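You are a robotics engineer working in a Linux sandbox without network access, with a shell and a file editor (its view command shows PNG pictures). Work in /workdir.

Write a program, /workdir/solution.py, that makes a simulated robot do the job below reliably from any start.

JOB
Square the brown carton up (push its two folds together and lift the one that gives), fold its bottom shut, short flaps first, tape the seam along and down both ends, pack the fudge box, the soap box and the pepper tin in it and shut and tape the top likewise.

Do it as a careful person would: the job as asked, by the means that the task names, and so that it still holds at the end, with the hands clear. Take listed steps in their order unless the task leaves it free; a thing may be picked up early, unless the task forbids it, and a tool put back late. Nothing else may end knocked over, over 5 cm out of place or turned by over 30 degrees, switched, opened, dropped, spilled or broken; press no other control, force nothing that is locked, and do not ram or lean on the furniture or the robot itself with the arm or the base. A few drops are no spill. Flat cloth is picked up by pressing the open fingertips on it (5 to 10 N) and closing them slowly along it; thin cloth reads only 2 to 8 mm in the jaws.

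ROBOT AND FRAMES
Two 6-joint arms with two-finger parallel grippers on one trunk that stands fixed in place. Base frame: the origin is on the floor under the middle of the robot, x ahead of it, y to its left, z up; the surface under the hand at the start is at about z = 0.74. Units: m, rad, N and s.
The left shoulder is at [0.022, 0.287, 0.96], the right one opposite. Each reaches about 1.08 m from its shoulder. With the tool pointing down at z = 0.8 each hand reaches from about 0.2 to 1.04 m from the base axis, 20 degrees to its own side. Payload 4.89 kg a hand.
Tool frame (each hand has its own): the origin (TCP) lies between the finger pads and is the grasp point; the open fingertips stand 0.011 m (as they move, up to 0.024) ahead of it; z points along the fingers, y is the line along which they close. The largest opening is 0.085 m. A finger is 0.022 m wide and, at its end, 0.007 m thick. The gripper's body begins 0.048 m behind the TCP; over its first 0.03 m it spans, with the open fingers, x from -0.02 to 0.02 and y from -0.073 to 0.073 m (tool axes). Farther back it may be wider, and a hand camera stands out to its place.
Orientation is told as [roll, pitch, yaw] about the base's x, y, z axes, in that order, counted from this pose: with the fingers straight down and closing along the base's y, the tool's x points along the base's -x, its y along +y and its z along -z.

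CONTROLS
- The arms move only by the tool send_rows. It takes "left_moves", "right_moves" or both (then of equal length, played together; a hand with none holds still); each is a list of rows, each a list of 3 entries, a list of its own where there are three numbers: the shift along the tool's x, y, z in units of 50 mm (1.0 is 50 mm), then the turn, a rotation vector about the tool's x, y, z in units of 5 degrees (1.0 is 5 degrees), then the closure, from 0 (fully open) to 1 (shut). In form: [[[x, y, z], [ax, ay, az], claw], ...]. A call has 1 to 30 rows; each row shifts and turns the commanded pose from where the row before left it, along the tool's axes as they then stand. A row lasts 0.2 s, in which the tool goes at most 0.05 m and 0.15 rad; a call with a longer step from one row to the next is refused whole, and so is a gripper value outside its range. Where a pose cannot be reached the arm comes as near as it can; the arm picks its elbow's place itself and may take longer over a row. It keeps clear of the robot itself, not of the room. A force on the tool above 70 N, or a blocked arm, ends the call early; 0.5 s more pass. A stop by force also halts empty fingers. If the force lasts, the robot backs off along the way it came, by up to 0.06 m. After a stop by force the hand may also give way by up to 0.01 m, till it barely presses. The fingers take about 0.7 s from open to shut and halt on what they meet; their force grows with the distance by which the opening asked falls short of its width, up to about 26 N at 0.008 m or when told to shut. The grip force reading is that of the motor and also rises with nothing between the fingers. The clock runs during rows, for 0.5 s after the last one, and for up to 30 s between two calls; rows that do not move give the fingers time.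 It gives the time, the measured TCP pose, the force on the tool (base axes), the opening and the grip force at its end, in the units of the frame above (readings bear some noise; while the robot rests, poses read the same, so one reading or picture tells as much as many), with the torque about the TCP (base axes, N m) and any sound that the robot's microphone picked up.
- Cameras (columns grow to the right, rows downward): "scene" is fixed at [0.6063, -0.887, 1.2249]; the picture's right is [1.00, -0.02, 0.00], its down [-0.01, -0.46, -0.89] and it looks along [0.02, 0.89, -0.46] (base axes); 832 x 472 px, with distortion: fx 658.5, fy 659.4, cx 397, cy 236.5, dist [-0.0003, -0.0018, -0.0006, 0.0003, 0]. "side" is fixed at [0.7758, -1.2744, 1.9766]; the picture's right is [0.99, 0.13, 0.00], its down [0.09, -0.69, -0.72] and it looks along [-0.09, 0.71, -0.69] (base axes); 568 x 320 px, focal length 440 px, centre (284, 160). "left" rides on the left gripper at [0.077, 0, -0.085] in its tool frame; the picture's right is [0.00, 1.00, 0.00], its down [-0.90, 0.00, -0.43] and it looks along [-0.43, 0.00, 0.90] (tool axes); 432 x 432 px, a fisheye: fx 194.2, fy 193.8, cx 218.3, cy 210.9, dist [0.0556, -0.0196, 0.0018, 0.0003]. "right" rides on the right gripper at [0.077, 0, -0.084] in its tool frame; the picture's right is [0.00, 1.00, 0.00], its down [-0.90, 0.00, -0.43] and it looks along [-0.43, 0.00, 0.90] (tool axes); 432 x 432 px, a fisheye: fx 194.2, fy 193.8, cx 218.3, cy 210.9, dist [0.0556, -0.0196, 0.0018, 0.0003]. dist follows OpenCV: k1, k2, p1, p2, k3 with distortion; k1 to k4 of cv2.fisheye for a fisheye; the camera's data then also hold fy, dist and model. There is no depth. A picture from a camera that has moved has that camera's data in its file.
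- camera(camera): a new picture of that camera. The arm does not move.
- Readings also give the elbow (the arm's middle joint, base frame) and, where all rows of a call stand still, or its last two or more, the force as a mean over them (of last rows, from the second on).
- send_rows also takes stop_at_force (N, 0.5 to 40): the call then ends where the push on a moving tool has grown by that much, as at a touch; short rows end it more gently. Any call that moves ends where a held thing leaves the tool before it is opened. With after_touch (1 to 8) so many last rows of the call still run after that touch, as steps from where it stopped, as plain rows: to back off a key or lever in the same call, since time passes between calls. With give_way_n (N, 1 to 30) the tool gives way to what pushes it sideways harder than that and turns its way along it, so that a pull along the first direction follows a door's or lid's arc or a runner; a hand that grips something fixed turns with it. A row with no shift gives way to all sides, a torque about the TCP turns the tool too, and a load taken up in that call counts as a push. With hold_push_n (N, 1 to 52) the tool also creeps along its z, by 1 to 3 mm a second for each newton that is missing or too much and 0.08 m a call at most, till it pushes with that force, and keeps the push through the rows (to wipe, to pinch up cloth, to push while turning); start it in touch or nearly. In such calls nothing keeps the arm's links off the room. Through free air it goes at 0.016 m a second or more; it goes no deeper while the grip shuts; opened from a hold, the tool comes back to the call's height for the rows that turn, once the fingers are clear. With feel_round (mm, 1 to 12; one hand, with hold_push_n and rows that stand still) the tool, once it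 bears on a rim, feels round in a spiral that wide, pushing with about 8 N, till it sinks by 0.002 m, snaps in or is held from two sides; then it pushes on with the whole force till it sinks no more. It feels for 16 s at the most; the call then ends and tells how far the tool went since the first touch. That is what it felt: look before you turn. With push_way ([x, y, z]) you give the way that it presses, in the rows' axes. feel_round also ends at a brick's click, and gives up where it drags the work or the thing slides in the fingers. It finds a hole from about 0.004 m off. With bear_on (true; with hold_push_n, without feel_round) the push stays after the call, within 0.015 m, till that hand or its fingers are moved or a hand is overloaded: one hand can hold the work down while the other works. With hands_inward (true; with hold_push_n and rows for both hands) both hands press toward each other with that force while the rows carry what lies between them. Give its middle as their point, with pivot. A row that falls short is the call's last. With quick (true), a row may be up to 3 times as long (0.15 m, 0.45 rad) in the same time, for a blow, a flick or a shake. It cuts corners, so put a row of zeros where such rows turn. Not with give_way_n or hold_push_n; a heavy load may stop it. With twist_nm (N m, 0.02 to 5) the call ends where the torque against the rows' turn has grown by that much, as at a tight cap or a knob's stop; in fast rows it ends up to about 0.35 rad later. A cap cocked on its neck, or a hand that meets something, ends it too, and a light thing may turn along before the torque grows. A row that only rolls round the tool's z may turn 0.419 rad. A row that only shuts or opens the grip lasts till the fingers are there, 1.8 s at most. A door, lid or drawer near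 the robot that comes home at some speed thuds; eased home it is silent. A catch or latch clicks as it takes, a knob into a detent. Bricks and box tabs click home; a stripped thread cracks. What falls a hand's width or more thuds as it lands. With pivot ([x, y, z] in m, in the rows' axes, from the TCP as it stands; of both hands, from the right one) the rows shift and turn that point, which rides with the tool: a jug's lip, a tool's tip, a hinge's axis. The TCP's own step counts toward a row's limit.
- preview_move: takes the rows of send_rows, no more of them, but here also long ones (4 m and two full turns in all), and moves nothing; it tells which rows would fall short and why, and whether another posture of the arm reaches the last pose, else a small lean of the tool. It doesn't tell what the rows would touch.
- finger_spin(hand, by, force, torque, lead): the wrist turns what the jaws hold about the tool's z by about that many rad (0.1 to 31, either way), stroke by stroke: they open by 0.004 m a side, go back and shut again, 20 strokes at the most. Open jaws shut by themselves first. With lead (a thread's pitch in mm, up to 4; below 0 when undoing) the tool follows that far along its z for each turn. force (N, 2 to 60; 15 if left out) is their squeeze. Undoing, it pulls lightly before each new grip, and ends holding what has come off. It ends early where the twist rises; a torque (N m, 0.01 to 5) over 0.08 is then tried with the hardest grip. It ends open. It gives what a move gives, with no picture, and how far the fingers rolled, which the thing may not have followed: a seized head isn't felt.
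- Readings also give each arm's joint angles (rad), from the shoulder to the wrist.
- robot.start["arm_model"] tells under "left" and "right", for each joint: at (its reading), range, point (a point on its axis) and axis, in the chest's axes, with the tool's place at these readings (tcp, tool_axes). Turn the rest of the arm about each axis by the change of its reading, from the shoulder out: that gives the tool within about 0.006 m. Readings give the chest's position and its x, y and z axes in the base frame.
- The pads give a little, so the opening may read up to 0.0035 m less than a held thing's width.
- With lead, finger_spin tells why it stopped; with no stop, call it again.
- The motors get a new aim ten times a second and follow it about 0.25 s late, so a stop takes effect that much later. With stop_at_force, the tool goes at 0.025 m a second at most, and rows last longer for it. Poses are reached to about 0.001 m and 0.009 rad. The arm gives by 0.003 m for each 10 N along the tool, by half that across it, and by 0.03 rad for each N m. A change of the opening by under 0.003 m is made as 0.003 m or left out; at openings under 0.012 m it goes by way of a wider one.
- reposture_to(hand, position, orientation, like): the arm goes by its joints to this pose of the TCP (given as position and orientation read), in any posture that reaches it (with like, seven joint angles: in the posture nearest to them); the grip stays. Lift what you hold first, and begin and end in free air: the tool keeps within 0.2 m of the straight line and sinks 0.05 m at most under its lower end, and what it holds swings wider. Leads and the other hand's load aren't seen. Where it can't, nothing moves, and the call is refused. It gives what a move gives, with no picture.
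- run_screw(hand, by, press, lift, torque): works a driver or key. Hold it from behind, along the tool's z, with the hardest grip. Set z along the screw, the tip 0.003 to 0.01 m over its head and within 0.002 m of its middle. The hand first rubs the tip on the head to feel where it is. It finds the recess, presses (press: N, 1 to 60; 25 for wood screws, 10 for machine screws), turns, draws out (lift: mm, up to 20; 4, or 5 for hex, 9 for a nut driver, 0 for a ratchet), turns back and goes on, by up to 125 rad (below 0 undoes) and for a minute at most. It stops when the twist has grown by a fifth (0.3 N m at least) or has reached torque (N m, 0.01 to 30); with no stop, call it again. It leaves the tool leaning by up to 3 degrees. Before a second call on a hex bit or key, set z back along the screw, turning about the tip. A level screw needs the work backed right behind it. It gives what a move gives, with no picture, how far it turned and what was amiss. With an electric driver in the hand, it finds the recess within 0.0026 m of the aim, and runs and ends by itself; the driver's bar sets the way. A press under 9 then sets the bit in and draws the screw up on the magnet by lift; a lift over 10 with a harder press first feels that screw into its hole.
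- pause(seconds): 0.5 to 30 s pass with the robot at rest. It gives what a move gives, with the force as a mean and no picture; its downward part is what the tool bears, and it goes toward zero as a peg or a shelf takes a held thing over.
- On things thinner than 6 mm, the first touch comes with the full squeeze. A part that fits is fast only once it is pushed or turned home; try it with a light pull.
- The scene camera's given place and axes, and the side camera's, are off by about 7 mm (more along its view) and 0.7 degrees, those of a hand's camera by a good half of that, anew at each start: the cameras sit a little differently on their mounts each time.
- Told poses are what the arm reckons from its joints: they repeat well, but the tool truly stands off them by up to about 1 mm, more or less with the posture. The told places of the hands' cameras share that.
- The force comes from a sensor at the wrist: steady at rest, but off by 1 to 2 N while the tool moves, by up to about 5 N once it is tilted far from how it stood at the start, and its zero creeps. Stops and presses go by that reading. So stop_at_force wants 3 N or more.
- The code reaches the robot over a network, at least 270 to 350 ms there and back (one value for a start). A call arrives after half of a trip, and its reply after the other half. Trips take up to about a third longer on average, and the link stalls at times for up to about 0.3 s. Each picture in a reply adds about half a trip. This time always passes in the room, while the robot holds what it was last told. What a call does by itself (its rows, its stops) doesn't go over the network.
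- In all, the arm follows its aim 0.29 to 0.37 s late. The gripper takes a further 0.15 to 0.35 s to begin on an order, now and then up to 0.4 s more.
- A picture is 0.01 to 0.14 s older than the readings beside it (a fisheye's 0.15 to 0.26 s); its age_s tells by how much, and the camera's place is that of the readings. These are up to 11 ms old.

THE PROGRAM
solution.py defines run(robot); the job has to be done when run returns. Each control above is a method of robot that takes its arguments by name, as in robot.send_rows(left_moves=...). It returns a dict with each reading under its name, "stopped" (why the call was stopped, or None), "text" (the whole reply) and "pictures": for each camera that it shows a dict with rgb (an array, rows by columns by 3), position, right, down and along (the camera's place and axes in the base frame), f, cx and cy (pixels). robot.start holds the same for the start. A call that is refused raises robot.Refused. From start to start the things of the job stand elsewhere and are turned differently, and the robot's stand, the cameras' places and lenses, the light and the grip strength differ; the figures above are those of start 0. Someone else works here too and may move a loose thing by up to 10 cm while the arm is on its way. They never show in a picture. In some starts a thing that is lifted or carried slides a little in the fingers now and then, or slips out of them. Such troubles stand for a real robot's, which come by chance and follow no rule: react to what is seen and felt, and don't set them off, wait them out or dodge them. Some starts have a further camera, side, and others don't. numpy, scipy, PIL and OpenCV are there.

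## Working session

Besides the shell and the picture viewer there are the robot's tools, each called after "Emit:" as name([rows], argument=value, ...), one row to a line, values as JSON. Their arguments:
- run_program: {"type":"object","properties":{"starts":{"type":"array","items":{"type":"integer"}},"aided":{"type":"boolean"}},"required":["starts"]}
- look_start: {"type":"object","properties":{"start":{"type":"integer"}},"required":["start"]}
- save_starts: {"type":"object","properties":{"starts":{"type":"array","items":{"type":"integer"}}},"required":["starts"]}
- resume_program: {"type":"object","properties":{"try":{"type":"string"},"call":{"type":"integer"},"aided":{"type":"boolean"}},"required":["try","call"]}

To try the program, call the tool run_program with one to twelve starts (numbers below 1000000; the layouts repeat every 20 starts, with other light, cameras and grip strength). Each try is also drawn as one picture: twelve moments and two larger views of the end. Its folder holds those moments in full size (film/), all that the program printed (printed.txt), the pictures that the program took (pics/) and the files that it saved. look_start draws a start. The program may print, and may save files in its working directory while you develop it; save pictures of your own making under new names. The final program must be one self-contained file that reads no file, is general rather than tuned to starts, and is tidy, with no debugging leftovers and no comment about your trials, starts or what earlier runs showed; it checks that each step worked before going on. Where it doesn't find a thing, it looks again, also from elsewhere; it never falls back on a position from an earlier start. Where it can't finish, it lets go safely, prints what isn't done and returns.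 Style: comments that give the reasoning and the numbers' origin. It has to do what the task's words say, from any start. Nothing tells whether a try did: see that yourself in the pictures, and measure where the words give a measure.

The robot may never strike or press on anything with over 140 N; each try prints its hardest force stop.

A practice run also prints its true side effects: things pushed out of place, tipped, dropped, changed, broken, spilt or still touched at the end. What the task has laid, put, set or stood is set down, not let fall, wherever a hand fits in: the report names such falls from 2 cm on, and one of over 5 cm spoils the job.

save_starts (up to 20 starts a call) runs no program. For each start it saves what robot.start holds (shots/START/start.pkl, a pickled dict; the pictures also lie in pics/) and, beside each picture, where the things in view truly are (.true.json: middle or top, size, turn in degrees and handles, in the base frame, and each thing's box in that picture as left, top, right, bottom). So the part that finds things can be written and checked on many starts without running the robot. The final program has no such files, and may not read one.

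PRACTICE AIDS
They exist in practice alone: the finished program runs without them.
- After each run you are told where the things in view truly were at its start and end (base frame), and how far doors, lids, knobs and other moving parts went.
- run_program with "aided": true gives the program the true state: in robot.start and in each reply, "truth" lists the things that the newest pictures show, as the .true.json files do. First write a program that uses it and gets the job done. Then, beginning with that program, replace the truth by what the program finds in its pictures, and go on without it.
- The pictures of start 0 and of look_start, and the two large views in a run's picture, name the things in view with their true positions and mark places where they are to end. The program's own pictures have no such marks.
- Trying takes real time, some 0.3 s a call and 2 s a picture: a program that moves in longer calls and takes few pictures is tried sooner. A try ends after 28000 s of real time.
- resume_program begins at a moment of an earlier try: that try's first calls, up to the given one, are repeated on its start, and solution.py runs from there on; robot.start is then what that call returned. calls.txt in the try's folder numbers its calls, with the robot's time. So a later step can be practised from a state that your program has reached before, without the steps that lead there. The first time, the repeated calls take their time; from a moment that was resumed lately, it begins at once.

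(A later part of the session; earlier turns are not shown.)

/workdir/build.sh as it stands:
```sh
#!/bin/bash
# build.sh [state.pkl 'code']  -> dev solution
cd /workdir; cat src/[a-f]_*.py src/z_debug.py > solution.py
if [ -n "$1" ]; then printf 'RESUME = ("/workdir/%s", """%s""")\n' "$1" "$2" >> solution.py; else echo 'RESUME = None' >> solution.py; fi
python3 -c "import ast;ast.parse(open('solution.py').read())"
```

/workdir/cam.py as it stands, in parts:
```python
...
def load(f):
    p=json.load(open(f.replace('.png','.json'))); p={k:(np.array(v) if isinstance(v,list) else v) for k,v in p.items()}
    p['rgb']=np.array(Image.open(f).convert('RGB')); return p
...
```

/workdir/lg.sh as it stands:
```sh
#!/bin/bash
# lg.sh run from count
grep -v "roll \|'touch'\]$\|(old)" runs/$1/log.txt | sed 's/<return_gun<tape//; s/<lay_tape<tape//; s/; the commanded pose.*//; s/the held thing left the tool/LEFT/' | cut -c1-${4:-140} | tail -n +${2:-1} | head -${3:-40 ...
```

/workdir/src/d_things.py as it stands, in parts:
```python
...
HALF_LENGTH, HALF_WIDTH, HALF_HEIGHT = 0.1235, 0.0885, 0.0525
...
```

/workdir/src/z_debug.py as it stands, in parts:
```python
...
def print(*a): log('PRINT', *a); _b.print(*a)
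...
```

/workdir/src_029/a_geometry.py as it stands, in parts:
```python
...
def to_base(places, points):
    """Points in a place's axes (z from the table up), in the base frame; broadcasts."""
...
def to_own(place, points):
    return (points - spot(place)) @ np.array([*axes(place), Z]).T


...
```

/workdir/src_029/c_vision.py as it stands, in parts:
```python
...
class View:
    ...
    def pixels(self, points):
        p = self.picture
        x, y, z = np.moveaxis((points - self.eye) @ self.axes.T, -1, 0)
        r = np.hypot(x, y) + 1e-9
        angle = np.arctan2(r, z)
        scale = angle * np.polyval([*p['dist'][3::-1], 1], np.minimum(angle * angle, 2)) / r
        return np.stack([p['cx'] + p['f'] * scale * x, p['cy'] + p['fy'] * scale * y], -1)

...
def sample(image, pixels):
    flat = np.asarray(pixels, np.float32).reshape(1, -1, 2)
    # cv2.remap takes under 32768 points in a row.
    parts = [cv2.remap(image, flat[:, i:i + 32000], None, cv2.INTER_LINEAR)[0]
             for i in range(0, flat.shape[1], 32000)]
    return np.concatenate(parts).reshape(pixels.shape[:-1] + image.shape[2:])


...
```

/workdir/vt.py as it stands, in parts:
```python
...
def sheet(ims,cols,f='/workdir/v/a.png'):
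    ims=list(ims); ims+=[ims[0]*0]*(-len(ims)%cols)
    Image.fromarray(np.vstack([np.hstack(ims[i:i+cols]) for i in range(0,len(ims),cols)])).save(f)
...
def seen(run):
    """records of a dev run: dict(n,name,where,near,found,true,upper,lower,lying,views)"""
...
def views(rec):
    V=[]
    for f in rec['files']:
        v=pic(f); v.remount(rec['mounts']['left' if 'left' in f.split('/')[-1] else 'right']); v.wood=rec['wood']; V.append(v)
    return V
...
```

```bash
cd /workdir && ./lg.sh 031_start17 1 120 150
```

```text
 264 122 >> tape
 268 126 find_carton<tape carton 0.52/122 moved [1 -0 0.1] err [0 1 0.0] Bbf52 fbf52 rbf94
 282 136 tape carton 0.38/103 moved [-1 -3 -0.1] err [-1 -2 -0.1] rbf94
 282 136 >> take_gun
 291 139 spy_gun<take_gun<tape gun 0.56/50 True  moved [-5 -28 6.8] err [0 0 0.0]
 295 142 spy_gun<take_gun<tape gun 0.65/58 True  moved [0 -1 0.4] err [0 -1 0.5]
 302 147 grip_gun<take_gun<tape gun 0.56/48 True  moved [-2 1 -1.3] err [-2 0 -0.8]
 317 153 check_gun<take_gun<tape slip 0.54/42 [ 2.8 -3.6  1.2] true dz dx [-0. -1. -1.]
 322 156 check_gun<tape slip 0.54/44 [ 3.2 -3.7  1.7] true dz dx [ 1. -1. -1.]
 326 159 check_gun<land slip 0.53/44 [ 3.8 -3.6  1.6] true dz dx [-0. -2.  0.]
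 345 172 check_gun<land slip 0.58/44 [ 1.3 -3.4  1.3] true dz dx [-0. -1. -1.]
 406 204 check_gun<land slip 0.40/46 [ 1.9 -4.2  2.2] true dz dx [-0. -2.  0.]
 422 215   ! move_roller<roll ['heard: snap']
 424 215 >> put_gun_back
 442 224 check_gun<put_gun_back<spy_gun<return_gu slip 0.56/44 [10.   5.8  0.7] true dz dx [ 8.  7. -0.]
 464 234 spy_gun gun 0.66/58 True  moved [0 1 0.6] err [1 0 0.1]
 475 239 tape carton 0.55/91 moved [2 -1 1.2] err [-1 0 -0.9] rbf94
 475 239 taped [1. 1. 1.]
 475 239 >> turn_over
 475 239 >> move_carton
 483 243 find_carton<carry<move_carton<turn_over carton 0.44/39 moved [-1 3 0.2] err [-2 3 -0.8] rbf94
 507 256 expect<move_carton<turn_over carton 0.52/91 moved [-1 -4 0.2] err [-1 -0 -0.8] rbf94
 513 260 find_carton<carry<turn_over carton 0.44/41 moved [2 -1 -1.7] err [1 -2 -2.5] rbf94
 546 274 expect<turn_over carton 0.57/97 moved [3 -2 0.2] err [1 -1 0.2] rbf92
 546 274 >> turn_over
 552 278 find_carton<carry<turn_over carton 0.53/44 moved [-1 1 -0.0] err [1 0 0.1] rbf92
 587 292 expect<turn_over carton 0.51/145 moved [1 0 -1.2] err [-1 1 -0.4] 
 587 292 >> pack fudge box
 593 296 find_carton<pack carton 0.48/146 moved [0 -1 0.4] err [-0 -0 0.1] 
 600 300 pick<pack fudge box [0.68] True 0.009 moved [-1 0 -0.3] err [0 2 0.0]
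 618 309 find_carton<pack carton 0.42/70 moved [-3 -2 0.9] err [-4 -2 0.9] 
 618 309 check_goods<pack slip 0.55/64 [0.1 0.1 0.2] true dz dx [ 1. -0. -0.]
 638 317 find_carton<pack carton 0.49/146 moved [-0 -0 -0.0] err [-1 -0 0.0] 
 638 317 pack fudge box [0.71] True 0.004 moved [-8 0 -0.2] err [8 0 0.0]
 638 317 >> pack soap box
 642 321 find_carton<pack carton 0.50/144 moved [0 0 0.1] err [-0 0 0.1] 
 650 325 pick<pack soap box [0.72] True 0.009 moved [-2 0 -0.5] err [0 1 0.2]
 659 330   ! pick<pack ['heard: thud', 'stopped in row 6 (left hand): LEFT
 661 330 PRINT pack, try 1: what the hand held has left it
 668 333 >> pack soap box
 673 337 find_carton<pack carton 0.49/144 moved [0 -0 -0.0] err [-0 0 0.1] 
 680 341 pick<pack soap box [0.72] True 0.009 moved [-0 -1 -0.0] err [-0 1 0.2]
 697 350 find_carton<pack carton 0.45/70 moved [2 1 -1.4] err [1 1 -1.3] 
 697 350 check_goods<pack slip 0.48/59 [ 2.7 -2.  -0.7] true dz dx [ 1. -1. -0.]
 716 358 find_carton<pack carton 0.50/142 moved [-0 -0 0.3] err [-1 -0 0.4] 
 716 358 pack soap box [0.57] True 0.04 moved [11 1 0.7] err [-9 0 1.0]
 716 358 >> pack pepper tin
 726 362 find_carton<pack carton 0.47/146 moved [1 1 -0.6] err [1 1 -0.2] 
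 734 366 pick<pack pepper tin [0.69] True 0.009 moved [1 1 0.0] err [-1 1 59.7]
 751 375 find_carton<pack carton 0.43/70 moved [-1 -1 -0.5] err [-0 0 -0.7] 
 751 375 check_goods<pack slip 0.56/32 [ 5.  -3.6  2.4] true dz dx [1. 2. 0.]
 770 383 find_carton<pack carton 0.50/146 moved [-0 -1 -0.1] err [0 -0 -0.2] 
 770 383 pack pepper tin [0.62] True 0.04 moved [6 -1 0.0] err [-1 1 29.0]
 770 383 >> fold_short_flaps
 776 387 find_carton<fold_short_flaps carton 0.50/50 moved [-3 -1 0.1] err [-3 -2 -0.2] 
 808 397 expect<fold_short_flaps carton 0.51/140 moved [-2 1 -0.4] err [-3 -0 0.7] 
 808 397 >> fold_long_flaps
 815 401 find_carton<fold_long_flaps carton 0.49/82 moved [0 -1 -0.6] err [-2 -1 0.1] 
 843 411 expect<fold_long_flaps carton 0.48/137 moved [-0 -1 1.2] err [-2 -1 1.3] Btf51 ftf51
 843 411 >> tape
 848 415 find_carton<tape carton 0.51/114 moved [1 2 -1.4] err [-1 1 -0.1] Btf51 ftf51
 864 426 tape carton 0.32/93 moved [1 -2 -0.4] err [-0 -1 -0.5] 
 864 426 >> take_gun
 872 429 spy_gun<take_gun<tape gun 0.64/58 True  moved [-0 0 0.1] err [0 0 0.1]
 880 434 grip_gun<take_gun<tape gun 0.56/50 True  moved [-2 -1 0.9] err [-2 -1 1.0]
 895 440 check_gun<take_gun<tape slip 0.49/46 [ 6.  -2.5  2. ] true dz dx [ 2.  1. -0.]
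 901 443 check_gun<tape slip 0.49/46 [ 4.7 -1.8  1.5] true dz dx [1. 0. 0.]
 906 446 check_gun<land slip 0.50/46 [ 4.7 -1.8  1.6] true dz dx [ 2.  0. -0.]
 910 450   ! move_roller<roll ['heard: snap, rip']
 925 459 check_gun<land slip 0.56/46 [ 3.1 -1.7  1.2] true dz dx [ 2.  0. -1.]
 989 494 check_gun<land slip 0.47/46 [ 8.7 -4.5  4.1] true dz dx [ 1.  0. -0.]
 999 501   ! move_roller<roll ['heard: snap, rip']
1004 504   ! move_roller<roll ['heard: snap']
1006 504 >> put_gun_back
1024 513 check_gun<put_gun_back<spy_gun<return_gu slip 0.55/44 [8.5 3.9 1.2] true dz dx [ 5.  5. -0.]
1046 523 spy_gun gun 0.45/64 True  moved [112 5 1.5] err [-1 3 1.7]
1050 526 spy_gun gun 0.54/58 True  moved [-1 -1 -0.3] err [-2 2 1.4]
1050 526 >> move_gun
1059 531 grip_gun<move_gun gun 0.44/48 True  moved [1 -3 -1.1] err [-1 -2 0.2]
1075 539 spy_gun gun 0.63/58 True  moved [-0 2 0.3] err [-3 -1 0.4]
1086 544 tape carton 0.44/68 moved [1 4 -0.3] err [6 2 0.7] 
1086 544 taped [1. 1. 1.]
1086 544 DONE
```

View /workdir/runs/031_start17/film.png

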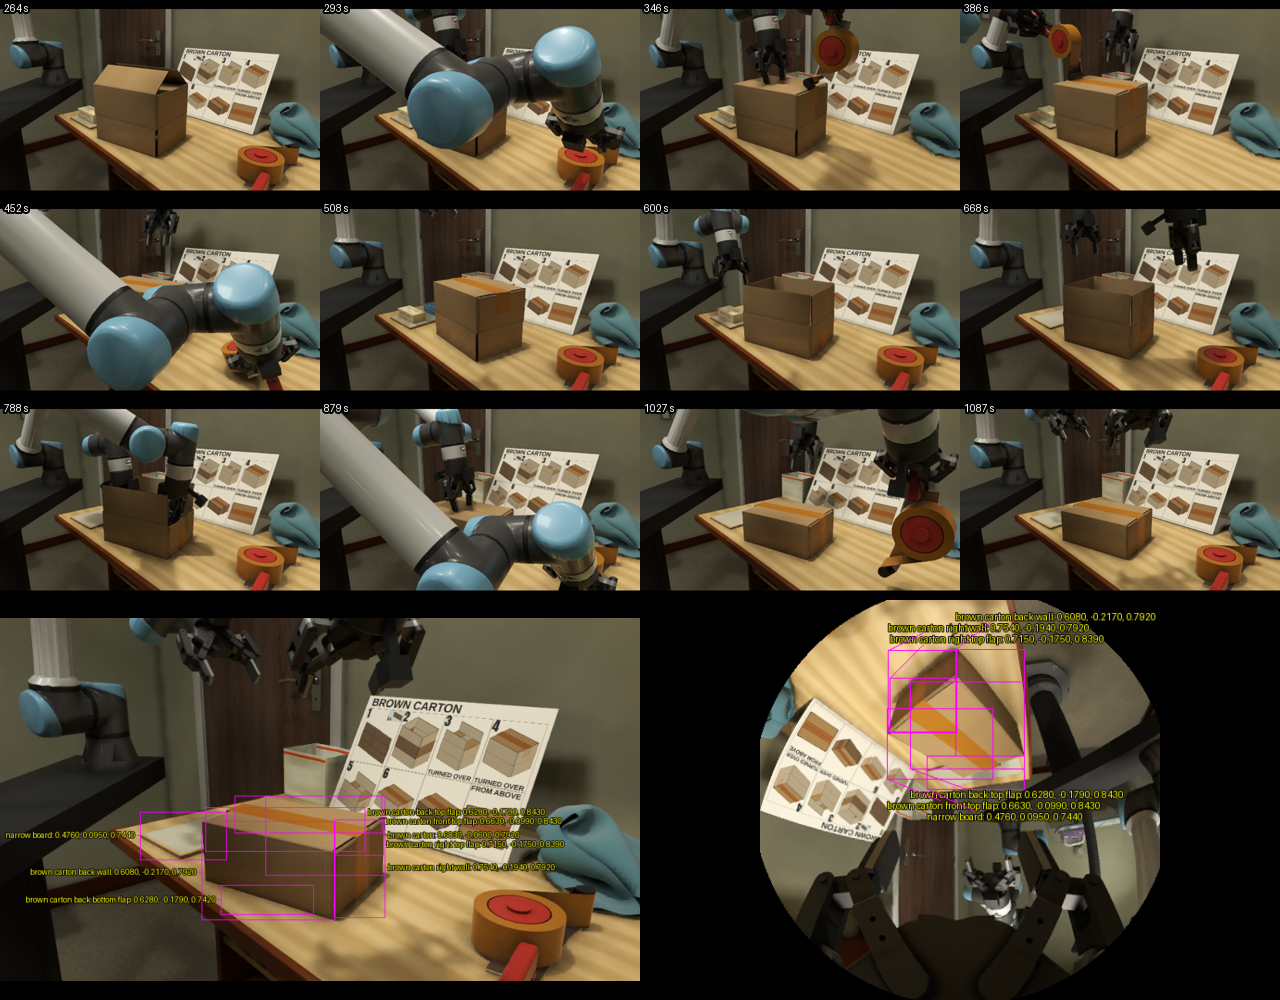

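```bash
cd /workdir && awk '$2>=443 && $2<=526' runs/031_start17/log.txt | cut -c1-150 | grep -v "(old)"; ls runs/031_start17 | head -30; ls runs/031_start17/film
```

```text
 901 443 check_gun<tape slip 0.49/46 [ 4.7 -1.8  1.5] true dz dx [1. 0. 0.]
 905 444    roll 143 -12 n-10 at [142.   1. -12.] F [-1.9 -1.4  4.6] FL [-0.  0. 16.] 0
 906 446 check_gun<land<lay_tape<tape slip 0.50/46 [ 4.7 -1.8  1.6] true dz dx [ 2.  0. -0.]
 908 447    roll 134 -10 n-10 at [137.   0. -10.] F [ 0.6 -1.   5.2] FL [ 0.  1. 15.] 0
 909 448    roll 131 -10 n-10 at [136.   0. -10.] F [ 1.6 -0.6  5.5] FL [ 0.  0. 15.] 0
 910 449    roll 128 -10 n-10 at [135.   0. -10.] F [ 3.  -1.2  5.2] FL [-0.  0. 16.] 1
 910 450   ! move_roller<roll<lay_tape<tape ['heard: snap, rip']
 912 450    roll 126 8 n-10 at [135.  -1.   6.] F [ 4.3 -0.8  4.4] FL [-1.  1. 15.] 1
 914 451    roll 126 28 n-10 at [135.  -1.  27.] F [ 3.4 -1.6  4.6] FL [-1.  0. 16.] 1
 916 452    roll 125 45 n-10 at [135.  -1.  43.] F [ 3.9 -1.2  4.6] FL [-1.  1. 16.] 1
 923 456    roll 116 72 n-10 at [115.  -0.  72.] F [-2.1 -0.8  5.3] FL [ 0.  0. 15.] 0
 924 457    roll 116 72 n-10 at [115.  -0.  72.] F [-2.3 -0.6  5.3] FL [ 0.  0. 15.] 0
 925 459 check_gun<land<lay_tape<tape slip 0.56/46 [ 3.1 -1.7  1.2] true dz dx [ 2.  0. -1.]
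 927 460    roll 119 69 n-10 at [119.  -1.  69.] F [-2.2 -1.1  5.4] FL [-0.  1. 15.] 0
 928 461    roll 119 67 n-10 at [119.  -0.  68.] F [-1.5 -1.   5.4] FL [-0.  1. 15.] 0
 930 462    roll 119 65 n-10 at [119.  -1.  66.] F [-1.9 -0.9  5.4] FL [-1.  1. 15.] 0
 931 463    roll 119 63 n-10 at [119.  -1.  64.] F [-2.2 -0.8  5.3] FL [-0.  1. 15.] 0
 932 464    roll 119 61 n-10 at [118.  -1.  64.] F [-1.8 -0.8  9.1] FL [ 0.  1. 16.] 0
 933 465    roll 119 60 n-10 at [117.  -0.  63.] F [-1.5 -0.7 11.2] FL [ 0.  1. 15.] 1
 934 466    roll 119 60 n-10 at [118.  -0.  63.] F [-1.5 -1.  12.1] FL [-0.  0. 15.] 0
 936 467    roll 103 59 n-10 at [102.  -1.  63.] F [-1.  -0.7 11.9] FL [-0.  1. 15.] 0
 938 468    roll 83 59 n-10 at [82. -1. 63.] F [-1.2 -0.8 12.2] FL [ 0.  0. 15.] 1
 940 469    roll 63 59 n-10 at [62. -1. 63.] F [-1.2 -0.8 12.9] FL [ 0.  0. 15.] 1
 946 472    roll 63 59 n-10 at [62. -1. 63.] F [-1.3 -0.4 13.4] FL [-0.  1. -1.] 0
 948 473    roll 43 59 n-10 at [42. -0. 63.] F [-1.  -0.6 14.2] FL [ 0.  0. -1.] 1
 950 474    roll 18 59 n-10 at [17. -1. 63.] F [-1.  -1.2 13.2] FL [-0.  1. -1.] 1
 953 475    roll -8 60 n-3 at [-10.  -0.  63.] F [-0.8 -1.3 11.7] FL [-0.  1. -1.] 1
 956 476    roll -35 60 n8 at [-34.   0.  63.] F [-0.2 -0.3 13.1] FL [ 0.  1. -1.] 1
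 960 477    roll -62 60 n21 at [-60.  -1.  63.] F [ 0.8 -0.6 13.1] FL [ 0.  1. -1.] 1
 964 478    roll -89 58 n35 at [-85.  -1.  63.] F [ 0.8 -0.6 13.5] FL [ 0.  1. -1.] 2
 968 479    roll -108 56 n47 at [-104.   -0.   62.] F [ 1.2 -1.2 12.7] FL [ 0.  1. -1.] 1
 970 480    roll -121 55 n54 at [-117.    0.   62.] F [ 0.9 -1.1 13.8] FL [ 0.  1. -1.] 0
 987 491    roll -143 44 n58 at [-143.    1.   45.] F [ 1.5 -1.4  5.5] FL [-2.  0. 17.] 0
 988 492    roll -143 42 n58 at [-143.   -0.   43.] F [ 1.3 -0.8  5.6] FL [-2.  0. 17.] 0
 989 494 check_gun<land<lay_tape<tape slip 0.47/46 [ 8.7 -4.5  4.1] true dz dx [ 1.  0. -0.]
 992 495    roll -137 46 n58 at [-138.   -0.   47.] F [ 0.4 -1.1  5. ] FL [-2.  1. 17.] 0
 993 496    roll -134 46 n58 at [-135.   -1.   47.] F [ 0.3 -1.1  5.4] FL [-2.  1. 17.] 0
 994 497    roll -131 46 n58 at [-133.   -0.   46.] F [-2.  -1.4  5.7] FL [-2.  0. 17.] 0
 995 498    roll -130 46 n58 at [-133.   -0.   44.] F [-3.9 -1.3  5.9] FL [-2.  1. 17.] 1
 997 499    roll -129 29 n58 at [-133.   -0.   28.] F [-4.  -0.8  6.2] FL [-2.  0. 17.] 1
 999 500    roll -128 9 n58 at [-132.   -0.    7.] F [-5.4 -1.1  5.9] FL [-2.  1. 17.] 1
 999 501   ! move_roller<roll<lay_tape<tape ['heard: snap, rip']
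1000 501    roll -128 -8 n58 at [-132.   -0.  -11.] F [-5.3 -0.9  6.2] FL [-2.  0. 17.] 1
1002 502    roll -127 -8 n50 at [-132.    0.  -11.] F [-4.5 -0.8  4. ] FL [-2.  1. 17.] 0
1004 503    roll -126 -8 n47 at [-132.    0.  -11.] F [-5.2 -0.8  5.7] FL [-2.  1. 17.] 0
1004 504   ! move_roller<roll<lay_tape<tape ['heard: snap']
1006 504    roll -125 -9 n44 at [-131.    1.  -11.] F [-5.9 -0.2  4.8] FL [-1.  1. 17.] 0
1006 504 >> put_gun_back
1008 505    roll -157 -9 n44 at [-157.    1.   -7.] F [ 0.2 -1.3  5.5] FL [-2.  1. 17.] 0
1021 510    roll 190 110 n-10 at [190.  -2. 111.] F [-2.6 -0.5  5. ] FL [ 1.  1. -1.] 0
1024 513 check_gun<put_gun_back<spy_gun<return_gu slip 0.55/44 [8.5 3.9 1.2] true dz dx [ 5.  5. -0.]
1036 517   ! put_gun_back<spy_gun<return_gun<tape ['touch']
1046 523 spy_gun<return_gun<tape gun 0.45/64 True  moved [112 5 1.5] err [-1 3 1.7]
1050 526 spy_gun<return_gun<tape gun 0.54/58 True  moved [-1 -1 -0.3] err [-2 2 1.4]
1050 526 >> move_gun
calls.txt
film
film.png
log.txt
pics
printed.txt
seen.pkl
solution.py
state_122.pkl
state_136.pkl
state_215.pkl
state_239.pkl
state_274.pkl
state_292.pkl
state_317.pkl
state_330.pkl
state_333.pkl
state_358.pkl
state_383.pkl
state_397.pkl
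state_411.pkl
state_426.pkl
state_504.pkl
state_526.pkl
state_536.pkl
00_264s.png
01_293s.png
02_346s.png
03_386s.png
04_452s.png
05_508s.png
06_600s.png
07_668s.png
08_788s.png
09_879s.png
10_1027s.png
11_1087s.png
```

```bash
cd /workdir && cat vt.py | head -70; sed -n 510,526p runs/031_start17/calls.txt | cut -c1-200; cat runs/031_start17/printed.txt | tail -5
```

```text
# offline helpers for vision tests
import pickle,json,glob,time,sys,numpy as np,cv2
from PIL import Image
G={}
for f in sorted(glob.glob('/workdir/src/[a-e]_*.py')): exec(compile(open(f).read(),f,'exec'),globals())
np.set_printoptions(precision=3,suppress=True,linewidth=200)
def start(k):
    S=pickle.load(open(f'/workdir/shots/{k}/start.pkl','rb')); T={}
    for f in glob.glob(f'/workdir/shots/{k}/pics/*.true.json'):
        for t in json.load(open(f))['things']: T[t['name']]=t
    return S,T,[View(S['pictures'][h]) for h in HANDS]
def pic(f):
    p=json.load(open(f.replace('.png','.json'))); p['rgb']=np.array(Image.open(f).convert('RGB')); return View(p)
def tp(t): return np.r_[t['centre'][:2],rad(t['yaw'])]
def err(p,t,period=2*np.pi): return np.r_[(p-t)[:2]*1e3,deg(wrap(p[2]-t[2],period))].round(1)
def draw(view,items,s=2,mask=False):
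    im=np.array(view.picture['rgb'])
    if mask: im[view.clear<.5]=im[view.clear<.5]//2+np.array([0,0,70],np.uint8)
    im=cv2.resize(im,None,fx=s,fy=s,interpolation=cv2.INTER_CUBIC)
    for shape,place in items:
        seen=shape.seen_from(to_own(place,view.eye)); m,a,n=shape.lay(view,place,seen)
        for p,d in zip(m,a): cv2.line(im,tuple(np.int32(((p-d*.6+.5)*s-.5)*16)),tuple(np.int32(((p+d*.6+.5)*s-.5)*16)),(0,255,0),1,cv2.LINE_AA,4)
    return im
def sheet(ims,cols,f='/workdir/v/a.png'):
    ims=list(ims); ims+=[ims[0]*0]*(-len(ims)%cols)
    Image.fromarray(np.vstack([np.hstack(ims[i:i+cols]) for i in range(0,len(ims),cols)])).save(f)
def flatview(v,p,z,xr,yr,res,xs=(),ys=()):
    X,Y=np.meshgrid(np.arange(xr[0],xr[1],res),np.arange(yr[1],yr[0],-res))
    P=to_base(p,np.stack([X,Y,X*0+z],-1)); im=sample(np.array(v.picture['rgb']),v.pixels(P)).copy()
    for x in xs: im[::5,int((x-xr[0])/res)]=(0,255,255)
    for y in ys: im[int((yr[1]-y)/res),::5]=(0,255,255)
    return im
def layout(k):
    l=pickle.load(open('/workdir/v/layouts.pkl','rb'))[k]; r=Room(l['table'],l['free']); r.gun=l['gun']; r.goods={n:l[n] for n in GOODS}
    r.board=np.r_[l['soap box'][:2],l['fudge box'][2]]; return r,l
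def seen(run):
    """records of a dev run: dict(n,name,where,near,found,true,upper,lower,lying,views)"""
    run=glob.glob('/workdir/runs/'+run+'*')[0]; R=pickle.load(open(run+'/seen.pkl','rb'))
    calls=[l.split() for l in open(run+'/calls.txt')]; cams=[int(c[0]) for c in calls if c[3]=='camera']
    pics=[f for f in sorted(glob.glob(run+'/pics/*.png')) if not f.split('/')[-1].startswith('000_')]
    cams=cams[len(cams)-len(pics):]; out=[]
    for n,name,where,near,found,true,upper,lower,lying,mounts,wood,*extra in R:
        fs=[]; k=n
        while k in cams: fs.insert(0,pics[cams.index(k)]); k-=1
        out.append(dict(n=n,name=name,where=where,near=near,found=found,true=true,upper=upper,lower=lower,lying=lying,files=fs,extra=extra and extra[0],state=State(upper,lower,lying),mounts=mounts,wood=wood))
    return out
def views(rec):
    V=[]
    for f in rec['files']:
        v=pic(f); v.remount(rec['mounts']['left' if 'left' in f.split('/')[-1] else 'right']); v.wood=rec['wood']; V.append(v)
    return V
_S=pickle.load(open('/workdir/shots/13/start.pkl','rb'))
def pose_of(v):
    """tool pose from a hand picture's told camera"""
    h='left'; a=_S['pictures'][h]; R0=np.diag([-1.,1,-1]); M=np.array([a[k] for k in('right','down','along')])@R0; off=R0.T@(np.array(a['position'])-_S[h+'_position'])
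    Rr=np.array([v.picture[k] for k in ('right','down','along')]).T@M
    return np.array(v.picture['position'])-Rr@off,Rr
510 1021.2 s send_rows
511 1022.5 s send_rows
512 1023.8 s pause
513 1024.1 s camera
514 1027.2 s send_rows
515 1034.1 s send_rows
516 1036.5 s send_rows
517 1038.5 s send_rows
518 1040.0 s send_rows
519 1041.7 s send_rows
520 1042.9 s send_rows
521 1044.2 s send_rows
522 1045.5 s pause
523 1045.9 s camera
524 1048.7 s send_rows
525 1050.0 s pause
526 1050.3 s camera
pack, try 1: what the hand held has left it
DONE
```

```bash
cd /workdir && grep -c "snap" runs/0{26,27,28,29,30,31}*/log.txt; grep "snap" runs/0{26,27,28,29,30}*/log.txt | cut -c1-110 | grep -v "\['heard: snap'\]"; cat > t30.py <<'E'
from vt import *
R=[r for r in seen('031_start17') if r['n'] in (446,459,513,523,544)]
ims=[np.array(v.picture['rgb']) for r in R for v in views(r)]
sheet(ims,3)
for r in R: print(r['n'],r['name'],r['near'],r['found'],r['true'])
E
python3 t30.py
```

```text
runs/026_start11/log.txt:4
runs/026_start13/log.txt:4
runs/026_start17/log.txt:1
runs/026_start6/log.txt:3
runs/026_start7/log.txt:1
runs/026_start8/log.txt:0
runs/028_start13/log.txt:0
runs/029_start1/log.txt:4
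runs/029_start17/log.txt:2
runs/029_start2/log.txt:10
runs/029_start3/log.txt:4
runs/029_start4/log.txt:7
runs/029_start5/log.txt:1
runs/029_start6/log.txt:1
runs/029_start7/log.txt:3
runs/030_start17/log.txt:1
runs/031_start17/log.txt:4
runs/026_start11/log.txt: 966 453   ! move_roller<roll<lay_tape<tape ['heard: snap, rip']
runs/026_start11/log.txt:1052 498   ! move_roller<roll<lay_tape<tape ['heard: snap, rip']
runs/026_start13/log.txt:1115 511   ! move_roller<roll<lay_tape<tape ['heard: snap, rip']
runs/026_start13/log.txt:1201 557   ! move_roller<roll<lay_tape<tape ['heard: snap, rip']
runs/029_start1/log.txt: 900 409   ! move_roller<roll<lay_tape<tape ['heard: snap, rip']
runs/029_start1/log.txt: 986 454   ! move_roller<roll<lay_tape<tape ['heard: snap, rip']
runs/029_start2/log.txt:1011 461   ! move_roller<roll<lay_tape<tape ['heard: snap, rip']
runs/029_start2/log.txt:1098 506   ! move_roller<roll<lay_tape<tape ['heard: snap, rip']
runs/029_start2/log.txt:1239 575   ! move_roller<roll<lay_tape<tape ['heard: snap, rip']
runs/029_start2/log.txt:1325 620   ! move_roller<roll<lay_tape<tape ['heard: snap, rip']
runs/029_start2/log.txt:1466 689   ! move_roller<roll<lay_tape<tape ['heard: snap, rip']
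runs/029_start2/log.txt:1551 733   ! move_roller<roll<lay_tape<tape ['heard: snap, rip']
runs/029_start3/log.txt: 861 398   ! move_roller<roll<lay_tape<tape ['heard: snap, rip']
runs/029_start3/log.txt: 949 445   ! move_roller<roll<lay_tape<tape ['heard: snap, rip']
runs/029_start4/log.txt: 868 396   ! move_roller<roll<lay_tape<tape ['heard: snap, rip']
runs/029_start4/log.txt: 957 443   ! move_roller<roll<lay_tape<tape ['heard: snap, rip']
runs/029_start4/log.txt:1098 512   ! move_roller<roll<lay_tape<tape ['heard: snap, rip']
runs/029_start4/log.txt:1183 556   ! move_roller<roll<lay_tape<tape ['heard: snap, rip']
446 slip red tape gun [ 0.005 -0.002  0.029] [ 0.005 -0.002  0.029] [nan nan nan]
459 slip red tape gun [ 0.003 -0.002  0.021] [ 0.003 -0.002  0.021] [nan nan nan]
513 slip red tape gun [0.008 0.004 0.021] [0.008 0.004 0.021] [nan nan nan]
523 gun [ 0.941 -0.357  1.05 ] [ 0.992 -0.258  1.076] [ 0.995 -0.258  1.047]
544 carton [ 0.649 -0.143 -0.452] [ 0.652 -0.14  -0.458] [ 0.645 -0.139 -0.469]
544 taped [ 0.652 -0.14  -0.458] [ 0.652 -0.14  -0.458] [nan nan nan]grep: runs/027*/log.txt: No such file or directory
grep: runs/027*/log.txt: No such file or directory
```

View /workdir/v/a.png

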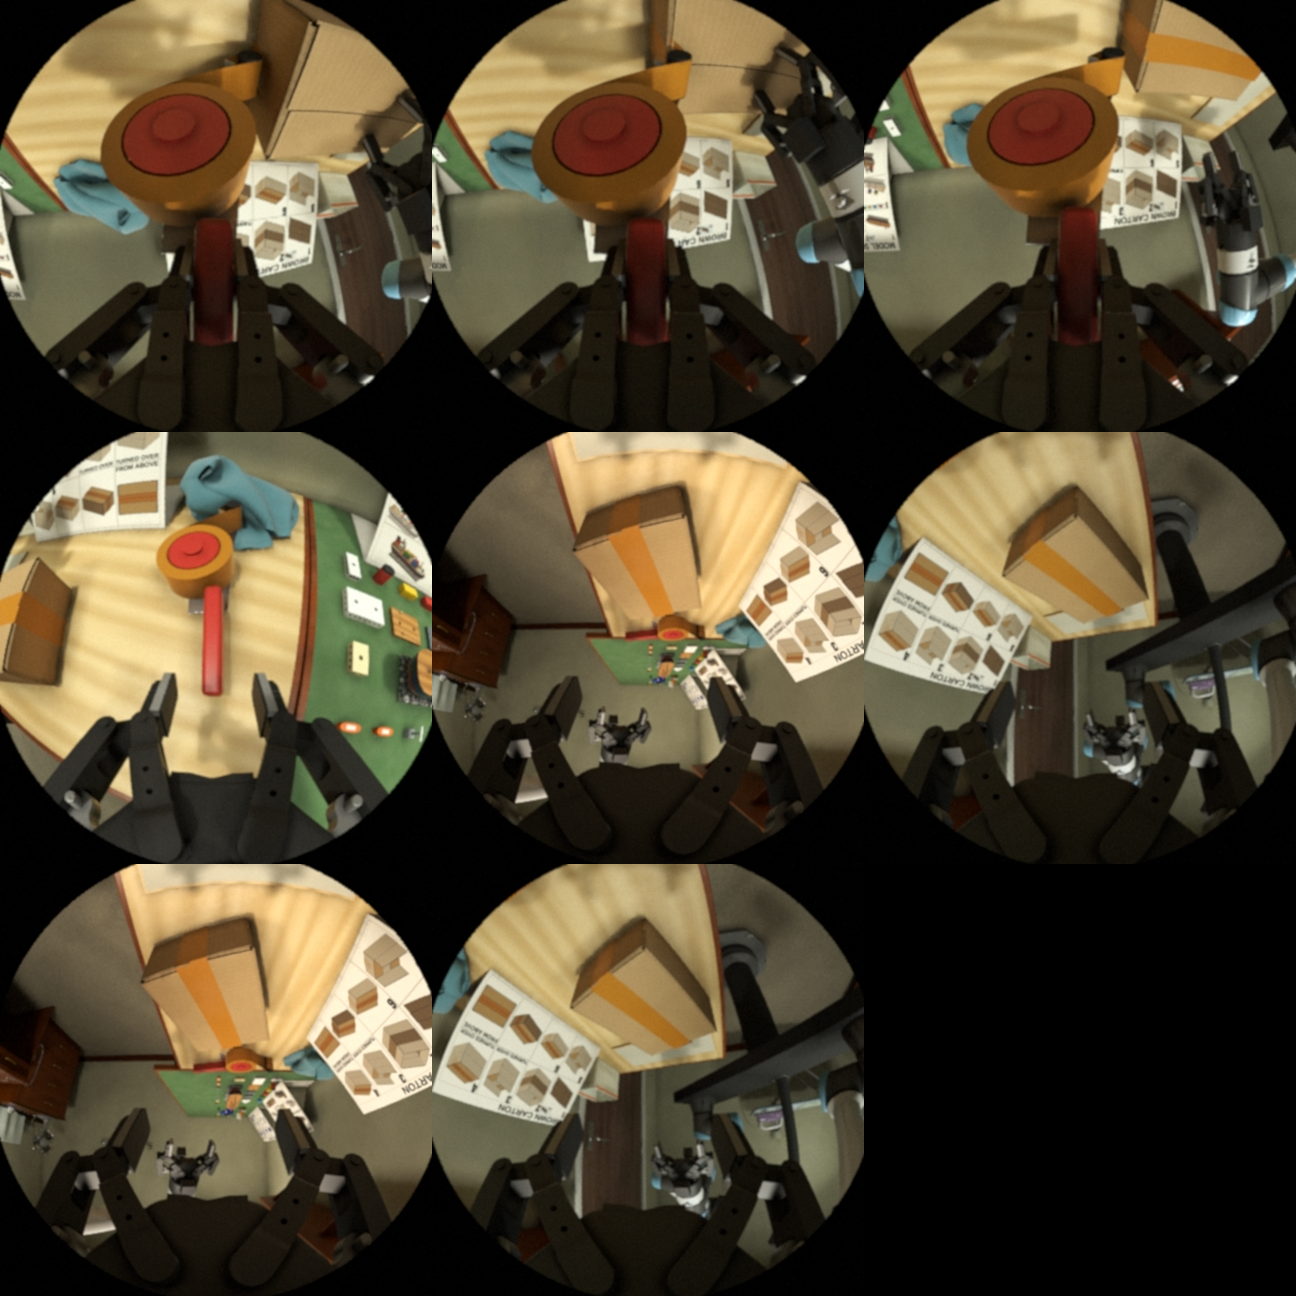

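```bash
cd /workdir && cat t17.py | head -30; sed -n '/^def taped_shares/,/^$/p' src/*.py; cat > t31.py <<'E'
from vt import *
ims=[]
for run in ('031_start17','029_start1','029_start3'):
  for r in seen(run):
    if r['name']!='taped': continue
    lv=r['state'].level; p=r['found']
    for v in views(r):
        s=np.sign(to_own(p,v.eye)[0])
        Y,Zz=np.meshgrid(np.arange(-.05,.05,.0005),np.arange(.06,-.06,-.0005))
        P=to_base(p,np.stack([Y*0+s*HALF_LENGTH,Y,Zz+lv],-1)); im=sample(np.array(v.picture['rgb']),v.pixels(P)).copy()
        im=np.clip(im*(150/np.median(im[...,0])),0,255).astype(np.uint8)
        for z in np.arange(-.05,.051,.01): im[int((.06-z)/.0005),:12 if abs(z)>1e-6 else 30]=(0,255,255)
        ims.append(im)
print(len(ims)); sheet(ims,4)
E
python3 t31.py
```

```text
from vt import *
def leg(v,place,level,s,res=.0006):
    Y,H=np.meshgrid(np.arange(-.07,.07,res),np.arange(level+HALF_HEIGHT+.02,level-HALF_HEIGHT-.01,-res))
    im=sample(np.array(v.picture['rgb']),v.pixels(to_base(place,np.stack([Y*0+s*HALF_LENGTH,Y,H],-1)))).astype(float)
    im=np.clip(im*130/np.percentile(im,70),0,255).astype(np.uint8)
    for h in (.01,.045): im[int((h+.02)/res),::6]=(0,255,255)
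    return im[:224,:232]
ims=[]
for run in sys.argv[1:]:
  for r in seen(run):
    if r['name']=='taped':
        V=views(r); L=r['state'].level; sh=list(taped_shares(V,r['near'],L))
        if min(sh)<.95:
            for s,v in zip((-1,1),V):
                im=np.ascontiguousarray(leg(v,r['near'],L,s)); f=unit(to_own(r['near'],v.eye)-[s*HALF_LENGTH,0,L+.025])[0]*s
                cv2.putText(im,'%s %d %+d %.2f f%.2f'%(run[9:],r['n'],s,sh[(s+3)//2],f),(2,12),0,.45,(255,255,255)); ims.append(im)
sheet(ims[:18],6)
def taped_shares(views, place, level):
    """How much of the seam, and of 45 mm down each end, stands out from the card to both sides."""
    seam = grid(span(0.112, 0.008), [0], [level + HALF_HEIGHT])
    legs = [grid([s * HALF_LENGTH], [0], level + HALF_HEIGHT - np.arange(0.01, 0.046, 0.005)) for s in (-1, 1)]
    for points, normal in zip([seam] + legs, (Z, -EX, EX)):
        facing = [unit(to_own(place, view.eye) - points.mean(0)) @ normal for view in views]
        if max(facing) < 0.2:
            continue        # no camera gets round that end; the roller has felt its way along it
        view = views[np.argmax(facing)]
        colour = sample(view.soft, view.pixels(to_base(place, points[:, None] + np.outer([-0.045, 0.045, -0.006, 0.006], EY))))
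        # In the light the tape has less blue than the card, and in shade more red.
        marks = np.array([colour[..., 0] - colour[..., 2], colour[..., 0]])
        yield ((marks[..., 2:].min(-1) - marks[..., :2].mean(-1)).max(0) > 0.12).mean()

def taped_shares(v, place, level):
    r = list(_taped(v, place, level)); log('taped', np.round(r, 2)); _rec('taped', place, place); return r
def find_carton(state, v, near, reach):
    r = _fc(state, v, near, reach); log(_where(), 'carton %.2f/%d' % r[1:], *(['moved', _err(r[0], near), 'err', _err(r[0], _true('carton', 0)), _angles()] if state == _J[0].state else ['(old)']))
    if state == _J[0].state: _rec('carton', near, r[0])
    return r
def _check_slip(self, hand, shape, grip, view=None):
    try: _slip(self, hand, shape, grip, view)
    finally:
        n = self.load if hand == 'left' else 'red tape gun'; t = ''
        if n in _T:
            p, r = self.arms.pose(hand); c = np.array([0, 0, GOODS[n][1][2] / 2 if hand == 'left' else GUN_MID])
            t = 'true dz dx', ((r.T @ (_T[n]['centre'] - p) - grip[1].T @ (c - grip[0])) * 1e3)[[2, 0, 1]].round(0)
        log(_where(), 'slip %.2f/%d' % _last[0][1:], (_last[0][0] * [1e3, 1e3, 57.3]).round(1), *t); _rec('slip ' + n, _last[0][0], _last[0][0], self.arms.pose(hand))
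Job.check_slip = _check_slip
_fg = find_goods; _best = []
def find_goods(*a, **k):
    r = _fg(*a, **k); _best.append(r[1]); return r
def _wrap_find(fn, name):
    def f(self, *a, **k):
        _best.clear(); r = fn(self, *a, **k); n = a[0] if name == 'goods' else name
        log(_where(), n, np.round(_best, 2) if _best else '%.2f/%d' % _last[0][1:], r[1], self.feet.get(n, ''), 'moved', _err(r[0], a[-2]), 'err', _err(r[0], _true(n, self))); _rec(n, a[-2], r[0], self.feet.get(n))
        return r
    return f
for _n in ('flat', 'gun', 'goods'): setattr(Job, 'find_' + _n, _wrap_find(getattr(Job, 'find_' + _n), _n))
_mr = Job.move_roller
def _logged_roller(self, *way, **k):
    _mr(self, *way, **k); F = np.array([*axes(self.carton), Z])
    p, r = self.arms.pose('right'); s = self.slips['right']; p, r = p + r @ [s[1], 0, s[0]], r @ turn(s[2] * EY)
    roller = to_own(self.carton, p + r @ GUN_GRIP[1].T @ (ROLLER - GUN_GRIP[0])) - self.state.level * Z
    log('   roll', '%.0f %.0f n%d' % (way[-1][0] * 1e3, way[-1][1] * 1e3, way[-1][2]), 'at', (roller * 1e3).round(0), 'F', (F @ self.arms.force('right') + 5.7 * Z).round(1), 'FL', (F @ self.arms.force('left')).round(0), self.arms.reply['text'].count('rip'))
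Job.move_roller = _logged_roller
def _step(name):
    fn = getattr(Job, name)
    def f(self, *a, **k):
        if name != 'put_gun_back' or 'right' in self.slips: log('>>', name, *[x for x in a if isinstance(x, str)])
        _pickle.dump({k: (v.__dict__ if k == 'room' and v else tuple(v) if k == 'state' else v) for k, v in self.__dict__.items() if k not in ('robot', 'arms')} | {'aim': self.arms.aim, 'closure': self.arms.closure}, open('state_%d.pkl' % self.robot.n, 'wb'))
        r = fn(self, *a, **k)
        if name == 'survey':
            log('  survey', *[_err(p, _true(n, self)) for n, p in (('flat', self.flat), ('gun', self.room.gun), *self.room.goods.items())], np.round(_best, 2), 'depth %.2f' % self.room.depth)
        return r
    f.__name__ = name; setattr(Job, name, f)
for _n in ('survey', 'square_up', 'turn_over', 'move_carton', 'fold_short_flaps', 'fold_long_flaps', 'tape', 'take_gun', 'move_gun', 'put_gun_back', 'pack'): _step(_n)
def run(robot):
    job = _J[0] = Job(_Robot(robot))
    try:
        if RESUME:
            st = _pickle.load(open(RESUME[0], 'rb')); job.arms.aim, job.arms.closure = st.pop('aim'), st.pop('closure')
            room = Room(None); room.__dict__.update(st.pop('room')); job.__dict__.update(st, room=room); job.state = State(*job.state); job.robot.n = int(RESUME[0].split('_')[-1][:-4])
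            exec(RESUME[1], globals(), {'self': job, 'S': [s for _, s in job.stages()]})
        else:
            for _, stage in job.stages(): stage()
        log('DONE'); _b.print('DONE')
    except Exception as e:
        log('FAILED', repr(e), '' if isinstance(e, Trouble) else _tb.format_exc()[-900:]); _b.print('FAILED', repr(e))
8
```

View /workdir/v/a.png

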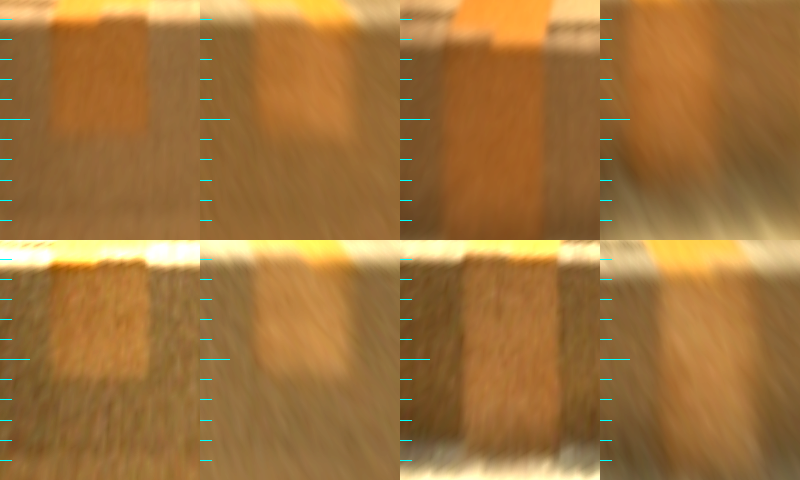

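```bash
cd /workdir && for f in runs/0{26,29,31}*/log.txt; do grep -B1 -A1 "snap, rip" $f | grep " roll " | awk '{for(i=1;i<=NF;i++) if($i=="F"){printf "%s ", $(i-1)}}' | tr -d ']'; echo; done | grep . ; grep -n "rip" /workdir/runs/031_start17/log.txt | head -0; python3 - <<'E'
import json,glob
for f in glob.glob('/workdir/shots/13/pics/*.true.json'):
    print([t['name'] for t in json.load(open(f))['things'] if 'tape' in t['name']]); 
E
```

```text
-9. 8. 8. -10. 
-10. 6. 7. -10. 
-10. 6. 5. -12. 
-10. 7. 6. -11. -9. 7. 9. -9. -12. 5. 8. -11. 
-9. 8. 8. -11. 
-9. 8. 9. -9. -10. 7. 10. -8. 
-10. 6. 7. -11. 
['red tape gun']
['red tape gun']
['red tape gun']
['red tape gun']
```

```bash
cd /workdir && ./build.sh && cp -r src src_032
```

```text
(no output)
```

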